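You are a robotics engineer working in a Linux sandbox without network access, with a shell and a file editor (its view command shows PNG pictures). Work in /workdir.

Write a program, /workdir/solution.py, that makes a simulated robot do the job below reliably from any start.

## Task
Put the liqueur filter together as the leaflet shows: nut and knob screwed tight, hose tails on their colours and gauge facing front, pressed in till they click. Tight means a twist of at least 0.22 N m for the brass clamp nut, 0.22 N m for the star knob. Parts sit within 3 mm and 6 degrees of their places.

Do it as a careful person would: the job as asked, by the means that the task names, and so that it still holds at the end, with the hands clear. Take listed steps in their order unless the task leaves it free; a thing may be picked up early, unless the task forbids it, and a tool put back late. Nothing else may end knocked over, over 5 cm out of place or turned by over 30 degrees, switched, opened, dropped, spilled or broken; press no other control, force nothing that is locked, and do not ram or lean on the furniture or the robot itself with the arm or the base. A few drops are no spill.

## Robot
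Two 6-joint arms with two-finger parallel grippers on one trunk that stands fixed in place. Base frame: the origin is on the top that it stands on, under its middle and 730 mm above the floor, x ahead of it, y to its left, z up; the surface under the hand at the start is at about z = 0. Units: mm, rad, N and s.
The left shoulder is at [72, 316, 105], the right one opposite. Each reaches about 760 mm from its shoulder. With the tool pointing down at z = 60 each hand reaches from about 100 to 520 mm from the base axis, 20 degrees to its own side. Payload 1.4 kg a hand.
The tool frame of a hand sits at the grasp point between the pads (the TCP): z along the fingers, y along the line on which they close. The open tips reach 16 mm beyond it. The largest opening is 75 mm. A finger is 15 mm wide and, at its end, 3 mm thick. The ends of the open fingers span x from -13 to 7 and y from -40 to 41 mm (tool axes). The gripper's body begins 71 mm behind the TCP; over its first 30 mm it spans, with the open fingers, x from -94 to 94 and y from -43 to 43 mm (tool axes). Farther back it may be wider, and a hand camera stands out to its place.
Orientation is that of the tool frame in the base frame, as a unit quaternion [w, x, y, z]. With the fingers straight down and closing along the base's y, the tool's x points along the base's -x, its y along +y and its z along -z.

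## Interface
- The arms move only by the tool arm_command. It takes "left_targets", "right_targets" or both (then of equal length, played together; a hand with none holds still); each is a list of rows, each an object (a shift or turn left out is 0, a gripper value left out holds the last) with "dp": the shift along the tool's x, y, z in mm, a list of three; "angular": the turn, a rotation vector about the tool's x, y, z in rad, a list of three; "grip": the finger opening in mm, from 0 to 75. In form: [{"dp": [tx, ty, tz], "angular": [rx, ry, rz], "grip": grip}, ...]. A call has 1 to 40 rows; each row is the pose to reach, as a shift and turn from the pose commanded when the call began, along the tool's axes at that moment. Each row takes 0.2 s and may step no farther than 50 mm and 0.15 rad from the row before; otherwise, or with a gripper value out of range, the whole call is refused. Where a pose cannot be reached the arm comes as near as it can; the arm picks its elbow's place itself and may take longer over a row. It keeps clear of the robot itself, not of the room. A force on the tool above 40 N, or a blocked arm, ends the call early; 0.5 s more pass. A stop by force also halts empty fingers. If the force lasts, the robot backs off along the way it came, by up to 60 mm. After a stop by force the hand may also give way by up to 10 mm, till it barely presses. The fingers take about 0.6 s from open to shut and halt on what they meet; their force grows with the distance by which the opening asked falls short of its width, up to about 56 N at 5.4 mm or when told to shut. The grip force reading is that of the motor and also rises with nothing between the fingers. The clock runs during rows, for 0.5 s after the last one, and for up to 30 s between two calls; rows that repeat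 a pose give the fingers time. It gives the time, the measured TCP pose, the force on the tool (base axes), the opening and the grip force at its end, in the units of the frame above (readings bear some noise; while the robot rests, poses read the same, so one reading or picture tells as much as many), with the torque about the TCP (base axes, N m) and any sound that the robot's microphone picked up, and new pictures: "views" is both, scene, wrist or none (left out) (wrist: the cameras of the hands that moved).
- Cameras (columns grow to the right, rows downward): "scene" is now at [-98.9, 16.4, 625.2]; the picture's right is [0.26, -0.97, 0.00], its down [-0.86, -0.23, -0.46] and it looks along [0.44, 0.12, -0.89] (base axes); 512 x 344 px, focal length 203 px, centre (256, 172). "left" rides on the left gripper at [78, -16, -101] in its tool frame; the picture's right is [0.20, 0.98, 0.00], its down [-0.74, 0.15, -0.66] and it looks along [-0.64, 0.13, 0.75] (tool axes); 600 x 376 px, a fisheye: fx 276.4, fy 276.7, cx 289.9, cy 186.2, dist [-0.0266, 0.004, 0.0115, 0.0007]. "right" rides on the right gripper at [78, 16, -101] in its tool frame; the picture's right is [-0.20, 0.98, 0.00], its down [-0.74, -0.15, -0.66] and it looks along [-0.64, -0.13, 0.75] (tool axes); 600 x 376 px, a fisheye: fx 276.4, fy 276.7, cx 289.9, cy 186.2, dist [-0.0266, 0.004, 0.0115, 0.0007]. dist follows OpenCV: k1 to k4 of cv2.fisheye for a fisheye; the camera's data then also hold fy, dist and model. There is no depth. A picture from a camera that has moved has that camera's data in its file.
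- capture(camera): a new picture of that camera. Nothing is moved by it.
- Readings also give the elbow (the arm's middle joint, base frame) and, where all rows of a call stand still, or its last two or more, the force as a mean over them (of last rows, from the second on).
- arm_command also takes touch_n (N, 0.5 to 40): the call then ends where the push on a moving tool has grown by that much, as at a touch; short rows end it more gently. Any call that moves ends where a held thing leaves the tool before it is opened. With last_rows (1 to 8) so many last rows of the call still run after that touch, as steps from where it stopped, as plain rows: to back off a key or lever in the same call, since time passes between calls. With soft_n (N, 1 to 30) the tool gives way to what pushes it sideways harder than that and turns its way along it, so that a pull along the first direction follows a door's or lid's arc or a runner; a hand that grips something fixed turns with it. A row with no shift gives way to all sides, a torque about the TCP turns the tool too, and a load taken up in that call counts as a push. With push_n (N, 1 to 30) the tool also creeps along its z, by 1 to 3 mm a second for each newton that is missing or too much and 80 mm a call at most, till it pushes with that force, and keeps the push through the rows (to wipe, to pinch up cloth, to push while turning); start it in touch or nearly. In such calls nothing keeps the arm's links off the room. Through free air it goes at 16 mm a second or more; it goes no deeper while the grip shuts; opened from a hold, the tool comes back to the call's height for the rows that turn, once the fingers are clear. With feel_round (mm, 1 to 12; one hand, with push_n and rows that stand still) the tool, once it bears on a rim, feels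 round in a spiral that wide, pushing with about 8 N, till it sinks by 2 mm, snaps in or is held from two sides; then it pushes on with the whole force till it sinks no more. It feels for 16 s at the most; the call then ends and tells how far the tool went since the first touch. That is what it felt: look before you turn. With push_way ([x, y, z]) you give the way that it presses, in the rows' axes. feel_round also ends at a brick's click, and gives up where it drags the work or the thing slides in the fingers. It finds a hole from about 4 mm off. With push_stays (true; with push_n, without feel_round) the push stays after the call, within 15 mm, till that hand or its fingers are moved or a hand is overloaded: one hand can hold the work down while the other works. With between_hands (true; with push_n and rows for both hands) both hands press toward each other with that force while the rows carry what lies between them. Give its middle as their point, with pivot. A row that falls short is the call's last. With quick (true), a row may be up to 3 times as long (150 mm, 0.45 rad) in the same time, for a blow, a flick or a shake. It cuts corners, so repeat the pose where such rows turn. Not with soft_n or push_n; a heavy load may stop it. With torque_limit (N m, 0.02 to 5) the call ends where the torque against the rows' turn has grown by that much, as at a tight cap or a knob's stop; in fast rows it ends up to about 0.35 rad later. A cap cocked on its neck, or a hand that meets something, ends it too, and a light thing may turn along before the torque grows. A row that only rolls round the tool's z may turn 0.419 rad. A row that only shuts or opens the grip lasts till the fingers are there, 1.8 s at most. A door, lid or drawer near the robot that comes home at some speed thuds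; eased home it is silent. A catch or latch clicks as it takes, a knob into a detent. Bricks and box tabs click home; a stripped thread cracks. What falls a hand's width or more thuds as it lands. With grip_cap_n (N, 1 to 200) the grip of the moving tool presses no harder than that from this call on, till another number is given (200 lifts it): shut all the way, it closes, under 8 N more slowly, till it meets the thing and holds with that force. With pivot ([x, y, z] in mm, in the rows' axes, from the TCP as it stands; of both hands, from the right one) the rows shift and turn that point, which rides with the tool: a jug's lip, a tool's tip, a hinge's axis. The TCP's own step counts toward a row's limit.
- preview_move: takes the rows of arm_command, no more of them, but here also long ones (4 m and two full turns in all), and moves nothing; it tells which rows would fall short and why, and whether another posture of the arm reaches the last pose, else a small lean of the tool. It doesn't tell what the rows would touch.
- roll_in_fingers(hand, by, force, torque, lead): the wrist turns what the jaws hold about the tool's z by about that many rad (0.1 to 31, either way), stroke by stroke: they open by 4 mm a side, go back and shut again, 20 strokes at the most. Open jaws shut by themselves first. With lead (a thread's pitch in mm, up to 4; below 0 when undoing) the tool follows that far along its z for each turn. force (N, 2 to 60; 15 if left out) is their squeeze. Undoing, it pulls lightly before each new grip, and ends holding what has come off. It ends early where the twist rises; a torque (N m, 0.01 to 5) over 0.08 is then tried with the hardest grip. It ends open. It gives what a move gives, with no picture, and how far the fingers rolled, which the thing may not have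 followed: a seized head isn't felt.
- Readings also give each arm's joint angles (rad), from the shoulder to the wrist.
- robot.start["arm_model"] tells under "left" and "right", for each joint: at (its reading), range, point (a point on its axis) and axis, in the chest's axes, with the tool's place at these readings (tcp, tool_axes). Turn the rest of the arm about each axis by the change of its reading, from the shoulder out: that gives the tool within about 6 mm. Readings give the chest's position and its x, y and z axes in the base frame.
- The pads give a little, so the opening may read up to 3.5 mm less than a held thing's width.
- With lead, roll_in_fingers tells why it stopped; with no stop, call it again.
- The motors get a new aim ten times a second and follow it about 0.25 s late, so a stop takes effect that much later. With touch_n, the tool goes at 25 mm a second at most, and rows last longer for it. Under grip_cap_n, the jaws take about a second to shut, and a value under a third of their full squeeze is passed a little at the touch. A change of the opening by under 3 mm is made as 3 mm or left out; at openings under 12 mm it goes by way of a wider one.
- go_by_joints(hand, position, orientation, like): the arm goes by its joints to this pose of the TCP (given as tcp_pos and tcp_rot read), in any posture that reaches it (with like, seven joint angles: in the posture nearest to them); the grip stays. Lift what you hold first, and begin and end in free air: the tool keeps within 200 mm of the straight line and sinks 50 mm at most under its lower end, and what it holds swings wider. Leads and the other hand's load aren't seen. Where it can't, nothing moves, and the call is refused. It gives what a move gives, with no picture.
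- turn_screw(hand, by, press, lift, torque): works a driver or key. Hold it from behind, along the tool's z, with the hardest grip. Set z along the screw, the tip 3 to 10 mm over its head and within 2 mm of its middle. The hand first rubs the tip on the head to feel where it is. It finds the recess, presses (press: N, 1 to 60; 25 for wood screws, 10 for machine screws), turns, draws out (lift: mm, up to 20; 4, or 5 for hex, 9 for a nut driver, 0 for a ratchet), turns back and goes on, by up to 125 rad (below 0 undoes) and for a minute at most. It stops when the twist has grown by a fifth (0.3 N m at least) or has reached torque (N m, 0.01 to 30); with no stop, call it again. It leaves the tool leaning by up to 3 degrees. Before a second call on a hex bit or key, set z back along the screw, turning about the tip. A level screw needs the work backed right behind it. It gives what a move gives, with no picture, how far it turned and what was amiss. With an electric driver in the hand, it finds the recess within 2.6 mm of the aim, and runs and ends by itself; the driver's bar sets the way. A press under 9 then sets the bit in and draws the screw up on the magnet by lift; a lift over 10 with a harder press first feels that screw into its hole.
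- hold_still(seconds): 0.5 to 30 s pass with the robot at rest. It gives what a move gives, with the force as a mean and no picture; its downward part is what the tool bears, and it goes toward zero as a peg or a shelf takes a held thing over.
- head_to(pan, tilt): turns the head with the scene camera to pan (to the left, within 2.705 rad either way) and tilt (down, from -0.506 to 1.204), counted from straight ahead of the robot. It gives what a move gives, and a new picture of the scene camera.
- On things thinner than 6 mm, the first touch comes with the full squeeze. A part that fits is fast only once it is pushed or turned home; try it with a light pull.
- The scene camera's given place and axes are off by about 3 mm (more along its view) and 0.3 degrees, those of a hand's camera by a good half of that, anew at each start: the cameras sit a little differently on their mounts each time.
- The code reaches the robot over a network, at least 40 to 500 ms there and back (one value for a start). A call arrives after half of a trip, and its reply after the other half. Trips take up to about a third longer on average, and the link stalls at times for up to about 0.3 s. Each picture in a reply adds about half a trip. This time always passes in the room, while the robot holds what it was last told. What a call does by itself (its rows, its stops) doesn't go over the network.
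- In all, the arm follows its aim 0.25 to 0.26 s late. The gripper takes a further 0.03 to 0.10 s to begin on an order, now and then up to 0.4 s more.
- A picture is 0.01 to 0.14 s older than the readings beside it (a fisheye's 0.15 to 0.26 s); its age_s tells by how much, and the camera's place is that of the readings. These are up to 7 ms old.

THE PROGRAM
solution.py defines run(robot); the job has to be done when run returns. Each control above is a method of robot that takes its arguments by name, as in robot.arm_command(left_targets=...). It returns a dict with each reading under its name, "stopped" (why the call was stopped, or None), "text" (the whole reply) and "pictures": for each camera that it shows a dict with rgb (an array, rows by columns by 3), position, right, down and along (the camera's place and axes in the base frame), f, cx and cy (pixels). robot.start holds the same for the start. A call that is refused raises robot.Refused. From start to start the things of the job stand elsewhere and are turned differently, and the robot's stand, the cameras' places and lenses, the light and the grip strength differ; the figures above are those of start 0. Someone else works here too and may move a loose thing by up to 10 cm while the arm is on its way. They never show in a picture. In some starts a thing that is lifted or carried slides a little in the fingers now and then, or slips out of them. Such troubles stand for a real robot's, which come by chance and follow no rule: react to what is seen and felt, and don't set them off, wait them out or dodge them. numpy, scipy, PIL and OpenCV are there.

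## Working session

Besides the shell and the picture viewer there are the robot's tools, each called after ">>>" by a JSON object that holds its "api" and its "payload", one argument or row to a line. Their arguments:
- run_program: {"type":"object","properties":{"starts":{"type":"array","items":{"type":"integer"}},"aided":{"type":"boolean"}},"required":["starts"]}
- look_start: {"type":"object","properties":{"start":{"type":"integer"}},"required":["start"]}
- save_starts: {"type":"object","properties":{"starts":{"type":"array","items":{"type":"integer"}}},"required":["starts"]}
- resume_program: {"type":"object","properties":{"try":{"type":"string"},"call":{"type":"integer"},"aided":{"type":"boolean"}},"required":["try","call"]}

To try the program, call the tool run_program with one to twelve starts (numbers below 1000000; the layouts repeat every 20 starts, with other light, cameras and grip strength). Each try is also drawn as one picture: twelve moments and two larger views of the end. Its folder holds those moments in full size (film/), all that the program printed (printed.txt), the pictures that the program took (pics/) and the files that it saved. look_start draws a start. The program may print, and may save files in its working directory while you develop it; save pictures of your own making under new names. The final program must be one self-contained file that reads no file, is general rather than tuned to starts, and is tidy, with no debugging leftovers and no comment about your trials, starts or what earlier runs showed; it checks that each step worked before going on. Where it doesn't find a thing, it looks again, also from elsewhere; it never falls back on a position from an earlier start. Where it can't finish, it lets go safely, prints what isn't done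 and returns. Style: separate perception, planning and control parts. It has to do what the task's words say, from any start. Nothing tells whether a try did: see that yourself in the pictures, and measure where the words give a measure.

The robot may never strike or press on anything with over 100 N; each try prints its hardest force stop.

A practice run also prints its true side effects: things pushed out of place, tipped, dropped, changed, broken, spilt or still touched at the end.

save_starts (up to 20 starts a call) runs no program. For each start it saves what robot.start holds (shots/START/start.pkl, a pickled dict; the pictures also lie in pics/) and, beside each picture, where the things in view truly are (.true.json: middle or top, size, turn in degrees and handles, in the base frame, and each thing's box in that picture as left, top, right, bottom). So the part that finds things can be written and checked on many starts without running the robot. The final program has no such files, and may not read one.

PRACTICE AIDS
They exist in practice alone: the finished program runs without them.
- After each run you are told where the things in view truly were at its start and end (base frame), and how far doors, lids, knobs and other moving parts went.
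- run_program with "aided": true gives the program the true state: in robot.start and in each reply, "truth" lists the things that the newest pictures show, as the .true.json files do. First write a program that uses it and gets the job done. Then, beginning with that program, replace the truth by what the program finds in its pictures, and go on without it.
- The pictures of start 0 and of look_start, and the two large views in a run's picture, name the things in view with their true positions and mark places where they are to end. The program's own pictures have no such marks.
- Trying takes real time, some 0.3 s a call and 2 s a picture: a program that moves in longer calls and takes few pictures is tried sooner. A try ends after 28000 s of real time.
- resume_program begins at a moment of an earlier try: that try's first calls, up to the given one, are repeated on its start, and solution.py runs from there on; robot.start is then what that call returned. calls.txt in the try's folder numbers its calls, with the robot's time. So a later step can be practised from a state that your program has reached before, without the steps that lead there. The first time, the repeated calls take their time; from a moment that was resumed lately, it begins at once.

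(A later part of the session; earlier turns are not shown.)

View /workdir/v/a.png

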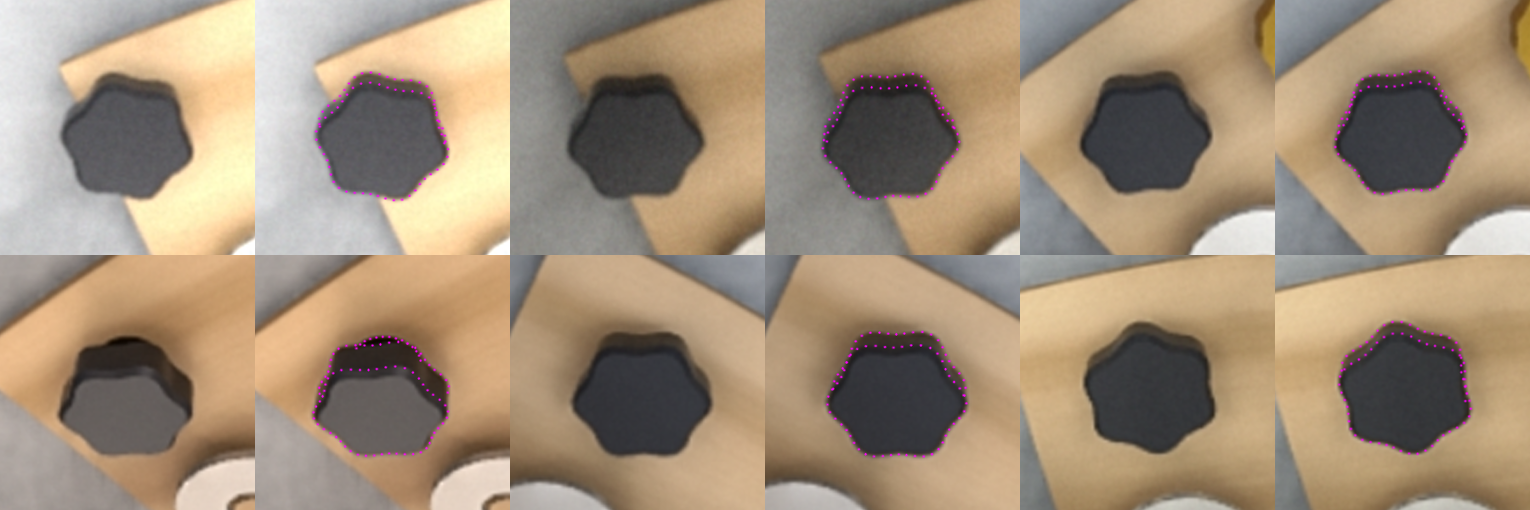

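```bash
cd /workdir; ls; wc -l src/*; cat src/a_geometry.py src/b_models.py
```

```text
__pycache__
cal.pkl
dev.py
devrun.py
ds.py
dscal.pkl
fitdims.py
obs.pkl
pics
runs
shots
show.py
solution.py
src
start0
t1.py
t10.py
t11.py
t12.py
t13.py
t14.py
t15.py
t16.py
t17.py
t2.py
t3.py
t4.py
t5.py
t6.py
t7.py
t8.py
t9.py
t_eng.py
truth0.pkl
v
      0 src/__pycache__
    322 src/a_geometry.py
    135 src/b_models.py
    417 src/c_vision.py
    375 src/d_planning.py
    193 src/e_control.py
    283 src/f_job.py
   1725 total
from dataclasses import dataclass
from functools import cached_property, lru_cache

import cv2
import numpy as np
from scipy.optimize import least_squares
from scipy.sparse.csgraph import dijkstra
from scipy.spatial import ConvexHull, cKDTree
from scipy.spatial.transform import Rotation

# ======================================================================================
# Geometry
# ======================================================================================

EX, EY, UP = np.eye(3)
DOWN = np.diag([-1.0, 1, -1])
HANDS = ("left", "right")


def vec(*values):
    return np.array(values, float)


def unit(v):
    return v / (np.linalg.norm(v, axis=-1, keepdims=True) + 1e-12)


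def norm(v):
    return float(np.linalg.norm(v))


def cross(a, b):
    return vec(a[1] * b[2] - a[2] * b[1], a[2] * b[0] - a[0] * b[2], a[0] * b[1] - a[1] * b[0])


def flat(v):
    return vec(v[0], v[1], 0)


def turn(rotvec):
    return cv2.Rodrigues(np.asarray(rotvec, float))[0]


def spin(axis, degrees):
    return turn(np.asarray(axis, float) * np.radians(degrees))


def rotvec(R):
    return Rotation.from_matrix(R).as_rotvec()


def swing(a, b):
    """The smallest rotation that takes direction a to direction b."""
    axis = cross(a, b)
    return turn(unit(axis) * np.arctan2(norm(axis), np.dot(a, b)))


def between(a, b):
    return float(np.degrees(np.arctan2(norm(cross(a, b)), np.dot(a, b))))


def heading(v):
    return float(np.degrees(np.arctan2(v[1], v[0])))


def wrap(degrees):
    return (degrees + 180) % 360 - 180


def circle(radius, z=0.0, count=24):
    a = (np.arange(count) + 0.5) * 2 * np.pi / count
    return np.c_[radius * np.cos(a), radius * np.sin(a), np.full(count, float(z))]


def corners(xs, ys, zs):
    return np.array([(x, y, z) for x in xs for y in ys for z in zs], float)


class Pose:
    """A rigid transform: a position in mm and a rotation matrix."""

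    def __init__(self, p=(0, 0, 0), R=None):
        self.p = np.array(p, float)
        self.R = np.eye(3) if R is None else np.array(R, float)

    def __call__(self, points):
        return np.asarray(points, float) @ self.R.T + self.p

    def __matmul__(self, other):
        return Pose(self(other.p), self.R @ other.R)

    @property
    def inv(self):
        return Pose(-self.p @ self.R, self.R.T)

    @property
    def axis(self):
        return self.R[:, 2]

    @property
    def yaw(self):
        return heading(self.R[:, 0])

    @property
    def tilt(self):
        return between(self.axis, UP)

    def shifted(self, shift):
        return Pose(self.p + shift, self.R)

    def turned(self, R, about=None):
        about = self.p if about is None else about
        return Pose(about + R @ (self.p - about), R @ self.R)

    def stepped(self, step):
        return Pose(self.p + step[:3], turn(step[3:]) @ self.R)

    def minus(self, other):
        """The step (shift, rotation vector) that leads from the other pose to this one."""
        return np.r_[self.p - other.p, rotvec(self.R @ other.R.T)]

    def toward(self, other, share):
        return self.stepped(other.minus(self) * share)


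class Solid:
    """The convex hull of some points, with an optional convex bore taken out of it."""

    def __init__(self, points, bore=None, colour=None):
        self.points, self.colour = np.asarray(points, float), colour
        self.faces = self._faces(self.points)
        self.low, self.high = self.points.min(0), self.points.max(0)
        self.bore = None if bore is None else self._faces(bore)

    @staticmethod
    def _faces(points):
        return np.unique(ConvexHull(points).equations.round(5), axis=0)

    @staticmethod
    def _clip(faces, eye, rays, grow):
        gap = faces[:, :3] @ eye + faces[:, 3] - grow
        rate = rays @ faces[:, :3].T
        t = -gap / np.where(np.abs(rate) < 1e-9, 1e-9, rate)
        return np.where(rate <= -1e-9, t, 0).max(1), np.where(rate > -1e-9, t, 1e6).min(1)

    def entry(self, eye, rays, grow=0.0):
        """How far unit rays from the eye travel before they meet the solid."""
        near, far = self._clip(self.faces, eye, rays, grow)
        if self.bore is not None:
            hole_near, hole_far = self._clip(self.bore, eye, rays, -grow)
            near = np.where((hole_near <= near) & (near <= hole_far), hole_far, near)
        return np.where(near < far, near, np.inf)

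    @staticmethod
    def excess(faces, points):
        return (points @ faces[:, :3].T + faces[:, 3]).max(1)

    def distance(self, points):
        """A lower bound of each point's distance from the hull; negative inside."""
        return self.excess(self.faces, points)


class Shape:
    """A thing's solids and the edges that a camera can see on it."""

    def __init__(self, step=2.5):
        self.step = step
        self.solids, self.cones = [], []
        self.points, self.tangents = np.zeros((0, 3)), np.zeros((0, 3))

    def add(self, points, tangents):
        self.points = np.vstack([self.points, points])
        self.tangents = np.vstack([self.tangents, np.broadcast_to(tangents, points.shape)])
        return self

    def ring(self, radius, z, at=Pose(), step=None):
        points = circle(radius, z, max(12, int(2 * np.pi * radius / (step or self.step))))
        return self.add(at(points), unit(np.cross(UP, points)) @ at.R.T)

    def line(self, a, b, step=None):
        a, b = vec(*a), vec(*b)
        count = max(2, int(norm(b - a) / (step or self.step)))
        return self.add(a + np.outer((np.arange(count) + 0.5) / count, b - a), unit(b - a))

    def tube(self, radius, low, high, bore=0.0, top_radius=None, at=Pose(), rings=True, colour=None):
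        top_radius = radius if top_radius is None else top_radius
        hull = np.vstack([circle(radius, low, 28), circle(top_radius, high, 28)])
        hole = at(np.vstack([circle(bore, low - 1, 20), circle(bore, high + 1, 20)])) if bore else None
        self.solids.append(Solid(at(hull), hole, colour))
        self.cones.append((at, radius, low, top_radius, high))
        if rings:
            self.ring(radius, low, at).ring(top_radius, high, at)
            if bore:
                self.ring(bore, low, at).ring(bore, high, at)
        return self

    def prism(self, outline, low, high, step=None, colour=None):
        lower = np.c_[outline, np.full(len(outline), low)]
        upper = np.c_[outline, np.full(len(outline), high)]
        self.solids.append(Solid(np.vstack([lower, upper]), None, colour))
        for i in range(len(outline)):
            self.line(lower[i - 1], lower[i], step).line(upper[i - 1], upper[i], step)
            self.line(lower[i], upper[i], step)
        return self

    def block(self, half_x, half_y, low, high, step=None):
        return self.prism(vec(half_x, half_y) * [[1, 1], [-1, 1], [-1, -1], [1, -1]], low, high, step)

    def edges(self, eye):
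        """Edge points and their tangents, with the outlines of round parts as seen from the eye."""
        points, tangents = [self.points], [self.tangents]
        for at, r0, z0, r1, z1 in self.cones:
            e = at.inv(eye)
            reach = (r0 + (r1 - r0) * (e[2] - z0) / (z1 - z0)) / max(norm(e[:2]), 1e-6)
            if abs(reach) < 0.95 and z1 - z0 > 3:
                count = max(2, int((z1 - z0) / min(self.step, 2.0)))
                for side in (1, -1):
                    out = turn(UP * (np.arctan2(e[1], e[0]) + side * np.arccos(reach)))[:, 0]
                    a, b = at(out * r0 + UP * z0), at(out * r1 + UP * z1)
                    points.append(a + np.outer((np.arange(count) + 0.5) / count, b - a))
                    tangents.append(np.tile(unit(b - a), (count, 1)))
        return np.vstack(points), np.vstack(tangents)

    @cached_property
    def hull(self):
        return np.vstack([s.points for s in self.solids])

    @cached_property
    def ball(self):
        middle = (self.hull.min(0) + self.hull.max(0)) / 2
        return middle, np.linalg.norm(self.hull - middle, axis=1).max()

    @cached_property
    def skin(self):
        """Points about 4 mm apart all over the outside."""
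        points = [self.points]
        for solid in self.solids:
            for a, b, c in solid.points[ConvexHull(solid.points).simplices]:
                count = int(max(norm(b - a), norm(c - a), norm(c - b)) / 3) + 1
                u, v = np.array([(i, j) for i in range(count + 1) for j in range(count + 1 - i)]).T / count
                face = a + np.outer(u, b - a) + np.outer(v, c - a)
                points.append(face if solid.bore is None else face[solid.excess(solid.bore, face) > 0])
        points = np.vstack(points)
        return points[np.unique(np.floor(points / 4), axis=0, return_index=True)[1]]

    def gap(self, points, most=30.0):
        """About how far the nearest of some points is, up to a limit."""
        for solid in self.solids:
            near = points[((points > solid.low - most) & (points < solid.high + most)).all(1)]
            if len(near):
                most = min(most, solid.distance(near).min())
        return most

    def entry(self, eye, rays, grow=0.0):
        return np.min([s.entry(eye, rays, grow) for s in self.solids], axis=0)

    def distance(self, points):
        return np.min([s.distance(points) for s in self.solids], axis=0)


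def angle_about(axis, a, b):
    a, b = a - axis * (a @ axis), b - axis * (b @ axis)
    return np.arctan2(axis @ cross(a, b), a @ b)


class Chain:
    """One arm's kinematics: a turning base, three parallel joints and a two-joint wrist."""

    def __init__(self, model, chest):
        used = [i for i, axis in enumerate(model["axis"]) if any(axis)]
        self.home = np.array(model["at"])[used]
        self.low, self.high = np.array(model["range"])[used].T
        self.points = np.array(model["point"])[used] + chest
        self.axes = unit(np.array(model["axis"])[used])
        self.tool = Pose(np.array(model["tcp"]) + chest,
                         Rotation.from_matrix(np.array(model["tool_axes"]).T).as_matrix())
        p, a = self.points, self.axes
        self.wrist = p[5] + a[5] * ((p[4] - p[5]) @ a[5])
        self.foot = flat(p[0])

    def frames(self, q):
        """The tool's pose, and a point on and the direction of every joint's axis."""
        link, points, axes = Pose(), [], []
        for point, axis, angle in zip(self.points, self.axes, q - self.home):
            points.append(link(point))
            axes.append(link.R @ axis)
            link = link @ Pose().turned(turn(axis * angle), point)
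        return link @ self.tool, np.array(points), np.array(axes)

    def pose(self, q):
        return self.frames(q)[0]

    def jacobian(self, q, point=None):
        tool, points, axes = self.frames(q)
        return np.vstack([np.cross(axes, (tool.p if point is None else point) - points).T, axes.T])

    def solve(self, pose):
        """The joint angles for a pose, whatever their limits; None if it is too far away."""
        p, a = self.points, self.axes
        motion = pose @ self.tool.inv
        swivel = angle_about(a[0], cross(a[1], UP), motion(self.wrist) - p[0])
        motion = motion.turned(turn(-a[0] * swivel), p[0])
        last = motion.R @ a[5]
        fifth = unit(cross(a[3], last)) * np.sign(cross(a[3], a[5]) @ a[4])
        bend = angle_about(a[3], a[4], fifth)
        bent = turn(a[3] * bend)
        span = motion(self.wrist) - bent @ (self.wrist - p[3]) - p[1]
        upper, fore = p[2] - p[1], p[3] - p[2]
        cosine = (span @ span - upper @ upper - fore @ fore) / (2 * norm(upper) * norm(fore))
        if abs(cosine) > 0.999:
            return None
        elbow = np.arccos(cosine) - angle_about(a[2], upper, fore)
        shoulder = angle_about(a[1], upper + turn(a[2] * elbow) @ fore, span)
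        lean = angle_about(fifth, bent @ a[5], last)
        roll = angle_about(last, fifth, motion.R @ a[4])
        q = self.home + [swivel, shoulder, elbow, bend - shoulder - elbow, lean, roll]
        middle = (self.low + self.high) / 2
        return middle + (q - middle + np.pi) % (2 * np.pi) - np.pi

    def room(self, q):
        """The least angle that is left to any joint's end."""
        return float(np.min(np.minimum(q - self.low, self.high - q)))
from a_geometry import *
# ======================================================================================
# Models of the hand and the parts
# ======================================================================================


@lru_cache(maxsize=None)
def hand_shape(hand, width):
    """The gripper at an opening in whole mm, with the outline that its own camera sees."""
    shape = Shape(2.0)
    tip = [(7, 0, 16), (7, 2.7, 16), (-4, 0, 15), (-4, 2.7, 15)]
    kink = [(7, 0, -12), (7, 7.5, -12), (-28, 0, -12), (-28, 5, -12)]
    root = [(7, 23, -50), (7, 23, -68), (7, 3, -68), (-84, 3, -62), (-84, 23, -68), (-84, 3, -68)]
    outline = [(7.3, 18.5, -38.5), (7.2, 7.6, -12.1), (7.1, 2.7, 15.9), (6.6, 0.2, 15.4),
               (-4.3, 0, 14.8), (-23.1, 0.5, -6), (-42.2, 1.9, -27.5)]
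    for side in (1, -1):
        for points in (tip + kink, kink + root):
            shape.solids.append(Solid((np.array(points) + EY * width / 2) * [1, side, 1]))
        line = (np.array(outline) + EY * width / 2) * [1, side, 1]
        for a, b in zip(line, line[1:]):
            shape.line(a, b)
    shape.solids.append(Solid(corners((8, -92), (-48, 48), (-63, -200))))
    return shape


@lru_cache(maxsize=None)
def hand_body(hand, width):
    """All of a hand that can meet something: fingers, body, camera and wrist."""
    side = 16 if hand == "right" else -16
    camera = np.vstack([corners((64, 94), (side - 20, side + 20), (-90, -132)), corners((8,), (-25, 25), (-105, -150))])
    body = Shape()
    body.solids = hand_shape(hand, width).solids[:4] + [
        Solid(corners((8, -94), (-45, 45), (-68, -135))), Solid(camera),
        Solid(corners((-5, -120), (-38, 38), (-135, -275)))]
    body.bulk = np.vstack([solid.points for solid in body.solids[4:]])
    return body


DECK, BOSS_TOP, SLEEVE_TOP, THREAD_TOP, ROD_TOP = 40.0, 52.1, 97.4, 110.5, 160.0
PORTS = {"blue tail": vec(-80, -24, DECK), "yellow tail": vec(80, -24, DECK), "gauge": vec(-80, 28, DECK)}


def base_shape():
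    shape = Shape().block(114.6, 64.9, 2.8, 13, 6).block(104.9, 49.8, 13, DECK, 4)
    for port in PORTS.values():
        shape.ring(15.15, 0.6, Pose(port)).ring(5.6, 0.6, Pose(port))
    shape.tube(32.4, DECK, BOSS_TOP - 2.2).ring(30.2, BOSS_TOP)
    shape.tube(32.4, BOSS_TOP - 2.2, BOSS_TOP, top_radius=30.2, rings=False)
    return shape.tube(7.9, BOSS_TOP, SLEEVE_TOP).tube(6.1, SLEEVE_TOP, THREAD_TOP).tube(3.9, THREAD_TOP, ROD_TOP)


def knob_shape():
    angles = np.arange(48) * np.pi / 24
    star = np.c_[np.cos(angles), np.sin(angles), 0 * angles] * (18.85 + 1.27 * np.cos(6 * angles))[:, None]
    along = unit(np.roll(star, -1, 0) - np.roll(star, 1, 0))
    shape = Shape(2.0).add(star + UP * 12.5, along).add(star + UP * 23.5, along)
    shape.solids.append(Solid(np.vstack([0.96 * star[::4] + UP * z for z in (12.5, 24)]), None, "dark"))
    return shape.tube(11, 0, 12.5, colour="dark")


def tail_shape(colour):
    return Shape(1.5).tube(5.1, -12, 0).tube(12, 0, 16, colour=colour).tube(5.4, 16, 36)


def gauge_shape():
    dial = Pose((0, 0, 36.8), spin(EX, 90))
    shape = Shape(1.8).tube(5.1, -12, 0).prism(circle(9.3, 0, 6)[:, :2], 0, 15.5, colour="gold")
    shape.tube(22.35, -9, 9, at=dial, colour="dark").ring(20.1, 9.1, dial)
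    shape.solids.append(Solid(dial(np.vstack([circle(20.1, 8), circle(20.1, 9.1)])), None, "light"))
    return shape


def bowl_shape():
    shape = Shape(4.0).tube(41, 0, 4.2).tube(37, 4.2, 85, rings=False).ring(37, 85, step=3)
    shape.tube(13.3, 85, 105, 5.8, rings=False).ring(13.3, 85, step=2)
    return shape.ring(13.3, 105, step=1.2).ring(5.8, 105, step=1.5)


def lying(height, rolls=(0,), count=16):
    return [Pose(UP * height, spin(UP, yaw) @ spin(EY, 90) @ spin(UP, roll))
            for yaw in np.arange(count) * 360 / count for roll in rolls]


def upright(height=0.0, yaws=(0,)):
    return [Pose(UP * height, spin(UP, yaw)) for yaw in yaws]


@dataclass(eq=False)
class Kind:
    """A sort of part: its shape, the coloured spot by which it is found, and how it may rest."""

    name: str
    shape: Shape
    colours: tuple
    radii: tuple
    middle: float
    rests: list
    count: int = 1
    round: bool = True
    support: float = 0.6
    squeeze: float = 30.0


@dataclass(eq=False)
class Part:
    """A part and where it is: in the base frame, or in the tool frame while a hand holds it."""

    kind: Kind
    pose: Pose
    mounted: bool = False

    @property
    def middle(self):
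        return self.pose(self.kind.shape.ball[0])


BOARD_TOP, RAIL_TOP, RACK_TOP = 8.0, 16.0, 20.5
TAIL_RESTS = upright(RACK_TOP) + lying(16)
GAUGE_RESTS = upright(RACK_TOP, range(0, 360, 30)) + lying(14, (90, 270)) + lying(20, (45, 135, 225, 315))
GAUGE_RESTS += lying(23, (0, 180))
BOWL_RESTS = upright(6) + [Pose(UP * 6, spin(UP, yaw) @ spin(EY, 10)) for yaw in range(0, 360, 60)]

BASE = base_shape()
SEAL = Kind("seal", Shape().tube(41.5, 0, 5, 33.8, colour="red"), ("red",), (32, 43), 3, upright(RAIL_TOP),
            squeeze=10)
DISC = Kind("drain disc", Shape().tube(28.8, 0, 9.8, 8.8, colour="teal"), ("teal",), (9, 29), 5, upright(5), 4)
PAD = Kind("filter pad", Shape().tube(29, 0, 4, 9, colour="white"), ("white",), (10, 28), 2, upright(RAIL_TOP), 3,
           squeeze=6)
NUT = Kind("clamp nut", Shape(2.0).tube(18.45, 0, 14, 6.6, colour="gold"), ("gold",), (0, 18), 7, upright(6))
KNOB = Kind("star knob", knob_shape(), ("dark",), (0, 19), 18, upright(6, (0, 15, 30, 45)), round=False)
BOWL = Kind("bowl", bowl_shape(), (), (), 105, BOWL_RESTS, support=0.45)
BLUE = Kind("blue tail", tail_shape("blue"), ("blue",), (0, 12), 8, TAIL_RESTS)
YELLOW = Kind("yellow tail", tail_shape("yellow"), ("yellow",), (0, 12), 8, TAIL_RESTS)
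GAUGE = Kind("gauge", gauge_shape(), ("dark", "white"), (0, 17), 36.8, GAUGE_RESTS, round=False)
KINDS = (SEAL, DISC, PAD, NUT, KNOB, BOWL, BLUE, YELLOW, GAUGE)wc: src/__pycache__: Is a directory
```

```bash
cd /workdir; cat src/c_vision.py
```

```text
from b_models import *
# ======================================================================================
# Perception
# ======================================================================================


CELL, SPOT_HEIGHT = 4, 20
TABLE_X, TABLE_Y = (-100, 540), (-760, 680)


@lru_cache(maxsize=None)
def table_grid(z, cell):
    x, y = np.mgrid[TABLE_X[0]:TABLE_X[1]:cell, TABLE_Y[0]:TABLE_Y[1]:cell]
    return np.stack([x, y, np.full(x.shape, z)], -1).astype(float)


def camera_pose(picture):
    axes = np.c_[picture["right"], picture["down"], picture["along"]]
    return Pose(picture["position"], Rotation.from_matrix(axes).as_matrix())


def spread(across, height, tilt, yaw):
    """How far a pose may be off, in mm and degrees."""
    return np.r_[across, across, height, np.radians([tilt, tilt, yaw])]


@dataclass
class Sighting:
    """A fitted pose, the share of its edges that were met, the share in sight, and its covariance."""

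    pose: Pose
    support: float = 0.0
    share: float = 0.0
    covariance: np.ndarray = None
    score: float = 0.0


class View:
    """A picture, the place of its camera and the known things that may hide others in it."""

    FISHEYE_RADIUS = 292

    def __init__(self, picture, pose, blockers=(), tool=None, q=None):
        self.picture, self.rgb, self.pose = picture, picture["rgb"], pose
        self.blockers, self.tool, self.q = list(blockers), tool, q
        self.focal = vec(picture["f"], picture.get("fy", picture["f"]))
        self.centre = vec(picture["cx"], picture["cy"])
        self.lens = picture.get("dist")

    def _stretch(self, angle):
        return np.polyval([*self.lens[::-1], 1], angle ** 2)

    def project(self, points):
        c = (points - self.pose.p) @ self.pose.R
        if self.lens is None:
            return c[..., :2] / np.maximum(c[..., 2:], 1e-3) * self.focal + self.centre
        radius = np.hypot(c[..., 0], c[..., 1]) + 1e-9
        angle = np.minimum(np.arctan2(radius, c[..., 2]), 1.6)
        return c[..., :2] * (angle * self._stretch(angle) / radius)[..., None] * self.focal + self.centre

    def rays(self, pixels):
        xy = (pixels - self.centre) / self.focal
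        depth = np.ones(xy.shape[:-1])
        if self.lens is not None:
            angle = radius = np.linalg.norm(xy, axis=-1) + 1e-9
            for _ in range(5):
                angle = radius / self._stretch(angle)
            depth = radius / np.tan(angle)
        return unit(np.concatenate([xy, depth[..., None]], axis=-1)) @ self.pose.R.T

    def framed(self, pixels):
        inside = (pixels > 3).all(-1) & (pixels < vec(*self.rgb.shape[1::-1]) - 4).all(-1)
        if self.lens is not None:
            inside &= np.linalg.norm(pixels - self.centre, axis=-1) < self.FISHEYE_RADIUS
        return inside

    def free_range(self, rays, grow=1.5):
        """How far rays go before they meet one of the blockers."""
        ranges = np.full(len(rays), 1e5)
        for shape, at in self.blockers:
            middle, radius = at(shape.ball[0]) - self.pose.p, shape.ball[1] + grow
            near = middle @ middle - np.maximum(rays @ middle, 0) ** 2 < radius ** 2
            if near.any():
                ranges[near] = np.minimum(ranges[near], shape.entry(at.inv(self.pose.p), rays[near] @ at.R, grow))
        return ranges

    def shows(self, points):
        shown = self.framed(self.project(points))
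        rays = points[shown] - self.pose.p
        shown[shown] = self.free_range(unit(rays)) > np.linalg.norm(rays, axis=1)
        return shown

    def at_height(self, ray, z):
        return self.pose.p + ray * (z - self.pose.p[2]) / min(ray[2], -1e-3)

    @cached_property
    def colours(self):
        """For each named colour how much every pixel has it, with the grey table as the white point."""
        rgb = cv2.GaussianBlur(self.rgb, (0, 0), 0.6).astype(np.float32)
        points = table_grid(0, 16).reshape(-1, 3)
        points = points[(points[:, 0] > 60) & (points[:, 0] < 450) & (np.abs(points[:, 1]) < 480)]
        columns, rows = self.project(points[self.shows(points)]).round().astype(int).T
        samples = rgb[rows, columns] if len(rows) > 120 else rgb[8:150:6, 80:-80:6].reshape(-1, 3)
        greys = samples[(samples.min(1) > 0.72 * samples.max(1)) & (samples.max(1) > 70)]
        grey = np.median(greys, axis=0) if len(greys) > 20 else np.full(3, 160, np.float32)
        grey = np.clip(grey, 0.9 * grey.mean(), 1.1 * grey.mean())
        hue, strength, value = cv2.split(cv2.cvtColor(rgb / grey, cv2.COLOR_RGB2HSV))

        def over(x, level, width):
            return np.clip((x - level) / width + 0.5, 0, 1)

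        def hued(middle, half, least):
            near = 1 - over(np.abs(wrap(hue - middle)), half, 5)
            return near * over(strength, least, 0.12) * over(value, 0.15, 0.1)

        pale = 1 - over(strength, 0.22, 0.1)
        white = min(1.13, 235 / float(grey.max()))
        return {"red": hued(3, 17, 0.48), "teal": hued(178, 24, 0.28), "blue": hued(222, 16, 0.42),
                "gold": hued(40, 13, 0.58), "yellow": hued(53, 10, 0.5),
                "wood": hued(33, 9, 0.24) * (1 - over(strength, 0.6, 0.1)),
                "white": pale * over(value, white, 0.16), "light": pale * over(value, 0.62, 0.15),
                "dark": (1 - over(strength, 0.38, 0.1)) * (1 - over(value, 0.6, 0.16))}

    def from_above(self, image, z, cell):
        """An image laid out on the table's grid as if all of it were at height z."""
        pixels = self.project(table_grid(z, cell)).astype(np.float32)
        return cv2.remap(image, pixels[..., 0], pixels[..., 1], cv2.INTER_LINEAR)

    @cached_property
    def sees_table(self):
        points = table_grid(SPOT_HEIGHT, CELL)
        shown = np.linalg.norm(points - self.pose.p, axis=-1) < (1100 if self.lens is None else 520)
        shown[shown] = self.shows(points[shown])
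        return shown.astype(np.float32)

    def agreement(self, kind, pose):
        """How well the picture has a part's colours inside its outline, and lacks them around it."""
        pixels = self.project(pose(kind.shape.hull))
        low, high = pixels.min(0) - 5, pixels.max(0) + 5
        pixels = low + np.mgrid[0:1:22j, 0:1:22j].reshape(2, -1).T * (high - low)
        pixels = pixels[self.framed(pixels)].round()
        if len(pixels) < 20:
            return 0.0
        rays, (columns, rows) = self.rays(pixels), pixels.astype(int).T
        solids = kind.shape.solids
        ranges = np.array([s.entry(pose.inv(self.pose.p), rays @ pose.R) for s in solids])
        met, first = np.isfinite(ranges.min(0)), ranges.argmin(0)
        clear = self.free_range(rays) > np.where(met, ranges.min(0), norm(pose.p - self.pose.p))
        scores, weights = [], []
        for i, solid in enumerate(solids):
            own = met & clear & (first == i)
            if solid.colour and own.any():
                scores.append(self.colours[solid.colour][rows[own], columns[own]].mean())
                weights.append(min(own.sum(), 25))
        around = ~met & clear
        if not scores:
            return 0.0
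        spill = self.colours[kind.colours[0]][rows[around], columns[around]].mean() if around.any() else 0
        return float(np.average(scores, weights=weights) - 0.5 * spill)

    @cached_property
    def gradients(self):
        smooth = cv2.GaussianBlur(self.rgb.astype(np.float32), (0, 0), 0.7)
        return cv2.Sobel(smooth, -1, 1, 0, scale=1 / 8), cv2.Sobel(smooth, -1, 0, 1, scale=1 / 8)

    def visible_edges(self, shape, pose):
        """The shape's edge points that are in sight, their tangents, and what share of it they are."""
        eye = pose.inv(self.pose.p)
        points, tangents = shape.edges(eye)
        if shape.solids:
            facing = shape.entry(eye, unit(points - eye), -0.25) > np.linalg.norm(points - eye, axis=1) - 1.2
            points, tangents = points[facing], tangents[facing]
        shown = self.shows(pose(points))
        return points[shown], tangents[shown], shown.sum() / max(len(shown), 1)

    def outline(self, pose, points, tangents):
        pixels = self.project(pose(points))
        along = unit(self.project(pose(points + 0.3 * tangents)) - pixels)
        return pixels, np.c_[-along[:, 1], along[:, 0]]

    def contrast(self, pixels, normals):
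        """The strength of edges across the given normals, for a row of pixels per normal."""
        pixels = pixels.astype(np.float32)
        gx, gy = (cv2.remap(g, pixels[..., 0], pixels[..., 1], cv2.INTER_LINEAR) for g in self.gradients)
        nx, ny = normals.astype(np.float32).T[:, :, None, None]
        across, along = gx * nx + gy * ny, gy * nx - gx * ny
        return np.maximum(np.linalg.norm(across, axis=-1) - 0.7 * np.linalg.norm(along, axis=-1), 0)

    def slide(self, shape, pose, reach, step=2, most=160):
        """Moves a pose across the picture to where its edges fit best. Gives the score and the pose."""
        points, tangents, _ = self.visible_edges(shape, pose)
        if len(points) < 8:
            return 0.0, pose
        some = slice(None, None, len(points) // most + 1)
        pixels, normals = self.outline(pose, points[some], tangents[some])
        shifts = np.mgrid[-reach:reach + 1:step, -reach:reach + 1:step].reshape(2, -1).T
        strength = self.contrast(pixels[:, None] + shifts, normals)
        scores = (strength / (strength + 6)).mean(0)
        middle = pixels.mean(0)
        start, end = self.rays(middle), self.rays(middle + shifts[scores.argmax()])
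        distance = norm(pose(points).mean(0) - self.pose.p)
        if reach > 12:
            return scores.max(), pose.turned(swing(start, end), self.pose.p)
        return scores.max(), pose.shifted((end - start) * distance)

    def match(self, pose, points, tangents, span):
        """For each edge point the likeliest edge in the picture within a span, with a weight."""
        pixels, normals = self.outline(pose, points, tangents)
        offsets = np.arange(-span - 0.5, span + 0.6, 0.5)
        strength = self.contrast(pixels[:, None] + offsets[:, None] * normals[:, None], normals)
        strength = cv2.GaussianBlur(strength, (3, 1), 0)
        inner = strength[:, 1:-1]
        peaks = (inner >= strength[:, :-2]) & (inner > strength[:, 2:])
        scores = peaks * inner / (inner + 10) * np.exp(-0.5 * (offsets[1:-1] / (0.6 * span)) ** 2)
        best, rows = scores.argmax(1) + 1, np.arange(len(points))
        a, b, c = (strength[rows, best + i] for i in (-1, 0, 1))
        offset = offsets[best] + 0.25 * np.clip((a - c) / np.minimum(a - 2 * b + c, -1e-6), -1, 1)
        return pixels + offset[:, None] * normals, normals, (scores.max(1) > 0) * b * b / (b * b + 12)

    def fit(self, shape, pose, sigma, spans=(5, 4, 3, 2, 2), prior=None):
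        """Fits a pose to the picture's edges, searching fewer pixels around them in each round."""
        prior, nudges = prior or pose, vec(0.1, 0.1, 0.1, 1e-3, 1e-3, 1e-3)
        for span in spans:
            points, tangents, share = self.visible_edges(shape, pose)
            if len(points) < 8:
                return Sighting(pose)
            targets, normals, weights = self.match(pose, points, tangents, span)

            def misses(trial):
                return ((self.project(trial(points)) - targets) * normals).sum(1)

            errors = misses(pose)
            slopes = np.stack([misses(pose.stepped(n)) - errors for n in np.diag(nudges)], 1) / nudges
            step, off = np.zeros(6), pose.minus(prior)
            for _ in range(5):
                trust = 2 * weights / (1 + ((errors + slopes @ step) / (0.25 * span)) ** 2)
                covariance = np.linalg.inv(slopes.T @ (slopes * trust[:, None]) + np.diag(sigma ** -2))
                step = -covariance @ (slopes.T @ (trust * errors) + off / sigma ** 2)
            pose = pose.stepped(step)
        return Sighting(pose, float((weights * (np.abs(misses(pose)) < 1)).mean()), share, covariance)

    def seek(self, shape, pose, sigma, reach=30, rolls=(0,)):
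        """Fits a pose that may be far off because the camera's place is uncertain."""
        sight = unit(pose.p - self.pose.p)
        trials = [self.slide(shape, pose.turned(spin(sight, roll), self.pose.p), reach) for roll in rolls]
        return self.fit(shape, max(trials, key=lambda trial: trial[0])[1], sigma, (7, 6, 5, 4, 3, 2, 2))


def offsets_around(radius, cell):
    half = int(radius / cell) + 1
    x, y = np.mgrid[-half:half + 1, -half:half + 1] * float(cell)
    return np.hypot(x, y), np.arctan2(y, x)


def peaks(scores, points, apart, least, near, reach, most):
    """The grid points of the highest local maxima, optionally only those near a place."""
    tops = (scores >= cv2.dilate(scores, np.ones((apart, apart), np.uint8))) & (scores > least)
    if near is not None:
        tops &= np.linalg.norm((points - near)[..., :2], axis=-1) < reach
    return points[tops][np.argsort(-scores[tops])[:most]]


def colour_spots(view, colour, radii, near=None, reach=0, most=6):
    """Sight rays to the spots that have a colour between two radii and lack it around them."""
    seen = view.sees_table
    image = view.from_above(view.colours[colour], SPOT_HEIGHT, CELL) * seen
    distance, _ = offsets_around(radii[1] + 20, CELL)

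    def mean(inner, outer):
        kernel = ((distance >= inner) & (distance <= outer)).astype(np.float32)
        kernel /= kernel.sum()
        return cv2.filter2D(image, -1, kernel) / np.maximum(cv2.filter2D(seen, -1, kernel), 0.6)

    scores = cv2.GaussianBlur(mean(*radii) - 0.8 * mean(radii[1] + 8, radii[1] + 20), (0, 0), 0.7)
    points = peaks(scores, table_grid(SPOT_HEIGHT, CELL), 7, 0.22, near, reach, most)
    return unit(points - view.pose.p)


def neck_spots(view, near=None, reach=0, most=6):
    """Sight rays to where the circles of the clear bowl's neck and shoulder may be."""
    scores = 0
    for z, radii, weight in ((110, (5.8, 13.3), 1.0), (90, (37,), 0.7)):
        image = view.from_above(view.rgb.astype(np.float32), z, 2)
        gx, gy = cv2.Sobel(image, -1, 0, 1, scale=1 / 8), cv2.Sobel(image, -1, 1, 0, scale=1 / 8)
        energy = (gx * gx + gy * gy).sum(-1) + 30
        doubled = ((gx * gx - gy * gy).sum(-1) / energy, 2 * (gx * gy).sum(-1) / energy)
        for radius in radii:
            distance, angle = offsets_around(radius + 3, 2)
            ring = np.exp(-0.5 * ((distance - radius) / 1.2) ** 2)
            for field, wave in zip(doubled, (np.cos, np.sin)):
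                scores = scores + weight * cv2.filter2D(field, -1, ring * wave(2 * angle) / ring.sum())
    points = table_grid(110, 2)
    scores *= view.framed(view.project(points)) & (np.linalg.norm(points - view.pose.p, axis=-1) < 420)
    points = peaks(scores, points, 11, 0.6, near, reach, 3 * most)
    return unit(points[view.shows(points)][:most] - view.pose.p)


def judge(view, kind, sighting):
    """Scores a sighting; zero if the edges or the colours do not bear it out."""
    colour = view.agreement(kind, sighting.pose) if kind.colours else 0.8
    good = sighting.support >= kind.support and colour >= 0.55 and sighting.share >= 0.4
    sighting.score = good * (sighting.support + colour) / 2 * (0.8 + 0.2 * sighting.share)
    return sighting


def refit(view, kind, pose, sigma, reach=6):
    """Fits a part that should be close to a given pose."""
    _, start = view.slide(kind.shape, pose, reach, 1 if reach < 8 else 2)
    return judge(view, kind, view.fit(kind.shape, start, sigma, (4, 3, 3, 2, 2), pose))


def like(part, pose):
    """The pose, for a round part without the turn about its axis that nobody can see."""
    return Pose(pose.p, swing(part.pose.axis, pose.axis) @ part.pose.R) if part.kind.round else pose


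def at_rest(view, part, pose):
    """Sharpens a fitted pose by what is known of the levels on which parts stand."""
    level = min((0, BOARD_TOP, RAIL_TOP, RACK_TOP), key=lambda z: abs(z - pose.p[2]))
    if pose.tilt < 5 and abs(level - pose.p[2]) < 3.5:
        standing = Pose(flat(pose.p) + UP * level, spin(UP, pose.yaw))
        pose = Pose(view.fit(part.kind.shape, pose, spread(5, 1.3, 0.5, 8), (2, 2), standing).pose.p, standing.R)
    return like(part, pose)


def find_parts(view, kind, near=None, reach=130):
    """All parts of a kind that a picture shows, the surest first."""
    most = kind.count + 3
    if near is not None and kind.colours:
        near = view.at_height(unit(near - view.pose.p), SPOT_HEIGHT)
    rays = [ray for colour in kind.colours for ray in colour_spots(view, colour, kind.radii, near, reach, most)]
    found = []
    for ray in rays if kind.colours else neck_spots(view, near, reach):
        guesses = []
        for rest in kind.rests:
            middle = rest(UP * kind.middle)
            guesses.append(rest.shifted(view.at_height(ray, middle[2]) - middle))
        if kind.colours:
            matches = np.array([view.agreement(kind, guess) for guess in guesses])
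            guesses = [guesses[i] for i in np.argsort(-matches)[:18] if matches[i] > 0.3]
        scale = view.focal[0] / norm(view.at_height(ray, SPOT_HEIGHT) - view.pose.p)
        slid = sorted((view.slide(kind.shape, guess, int(2 + 3 * scale), 1 + int(scale)) for guess in guesses),
                      key=lambda trial: -trial[0])
        sigma = spread(8, 4, 6 if len(kind.rests) < 5 else 12, 12)
        spans = (5, 4, 3, 3, 2, 2) if scale > 1 else (3, 2, 2, 2)
        fits = [judge(view, kind, view.fit(kind.shape, pose, sigma, spans)) for _, pose in slid[:4]]
        found += sorted(fits, key=lambda fit: -fit.score)[:1]
    return [fit for fit in sorted(found, key=lambda fit: -fit.score) if fit.score > 0]


def find_base(view):
    """The level base that best fits a picture, looked for at pairs of a bluish and a yellowish ring."""
    light = np.log(view.rgb.astype(np.float32) + 20)
    blueness = view.from_above(light[..., 2] - light[..., :2].mean(-1), DECK, 3)
    distance, _ = offsets_around(24, 3)
    ring, around = (distance > 6) & (distance < 14), (distance > 18) & (distance < 24)
    rings = cv2.filter2D(blueness, -1, ring / ring.sum() - around / around.sum())
    points = table_grid(DECK, 3)
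    rings *= view.framed(view.project(points))
    span = PORTS["yellow tail"] - PORTS["blue tail"]
    trials = []
    for blue in peaks(rings, points, 7, 0.03, None, 0, 80):
        for yellow in peaks(-rings, points, 7, 0.03, blue, norm(span) + 12, 30):
            if norm(yellow - blue) > norm(span) - 12:
                R = spin(UP, heading(yellow - blue))
                trials.append(view.slide(BASE, Pose((blue + yellow) / 2 - R @ (PORTS["blue tail"] + span / 2), R), 1, 1))
    trials.sort(key=lambda trial: -trial[0])
    fits = [view.fit(BASE, Pose(flat(pose.p), pose.R), spread(10, 0.2, 0.1, 8), (4, 3, 2, 2)) for _, pose in trials[:5]]
    best = max(fits, key=lambda fit: fit.support, default=None)
    return best if best and best.support > 0.55 else None


def camera_mount(hand, given, views):
    """The camera's true place on the gripper, from the outline of the open fingers."""
    fingers = Shape()
    fingers.points, fingers.tangents = hand_shape(hand, 75).points, hand_shape(hand, 75).tangents
    steps = []
    for view in views:
        bare = View(view.picture, given)
        _, start = bare.slide(fingers, Pose(), 8, 1)
        steps.append(bare.fit(fingers, start, spread(5, 5, 0.15, 0.15), prior=Pose()).pose.minus(Pose()))
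    return Pose().stepped(np.median(steps, axis=0)).inv @ given


def arm_errors(arms, sightings, base):
    """Each arm's joint offsets and shift with which all sightings (arm, view, sighting) agree.

    The wrist joints may be off by several degrees, but in front of the shoulder the tool's
    position reads nearly right, which ties the shift to the offsets.
    """
    weights = []
    for _, view, seen in sightings:
        lever = np.eye(6)
        lever[:3, 3:] = np.cross(np.eye(3), seen.pose.p - view.tool.p).T
        covariance = 6 * seen.covariance + lever @ np.diag(spread(0.9, 1.1, 0.22, 0.22) ** 2) @ lever.T
        weights.append(np.linalg.inv(np.linalg.cholesky(covariance)))
    homes = [Pose(arm.model.foot + vec(336, 0, 122), DOWN) for arm in arms]
    postures = [arm.model.solve(home) for arm, home in zip(arms, homes)]
    sigma = np.r_[4, 4, 0.35, np.tile([0.005, 0.006, 0.007, 0.05, 0.05, 0.05, 2, 2, 2], len(arms))]

    def unpack(x):
        errors = []
        for arm, home, q, own in zip(arms, homes, postures, x[3:].reshape(-1, 9)):
            errors.append((own[:6], own[6:] + home.p - arm.model.pose(q + own[:6] * [0, 0, 0, 1, 1, 1]).p))
        return errors, Pose(base.p + vec(x[0], x[1], 0), spin(UP, x[2]) @ base.R)

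    def misfit(x):
        errors, standing = unpack(x)
        rows = [x / sigma]
        for (arm, view, seen), weight in zip(sightings, weights):
            offset, shift = errors[arms.index(arm)]
            tool = arm.model.pose(view.q - arm.offset + offset).shifted(shift)
            miss = weight @ (tool @ view.tool.inv @ seen.pose).minus(standing)
            rows.append(miss / (1 + miss @ miss / 16) ** 0.35)
        return np.concatenate(rows)

    return unpack(least_squares(misfit, np.zeros(len(sigma)), x_scale=sigma).x)
```

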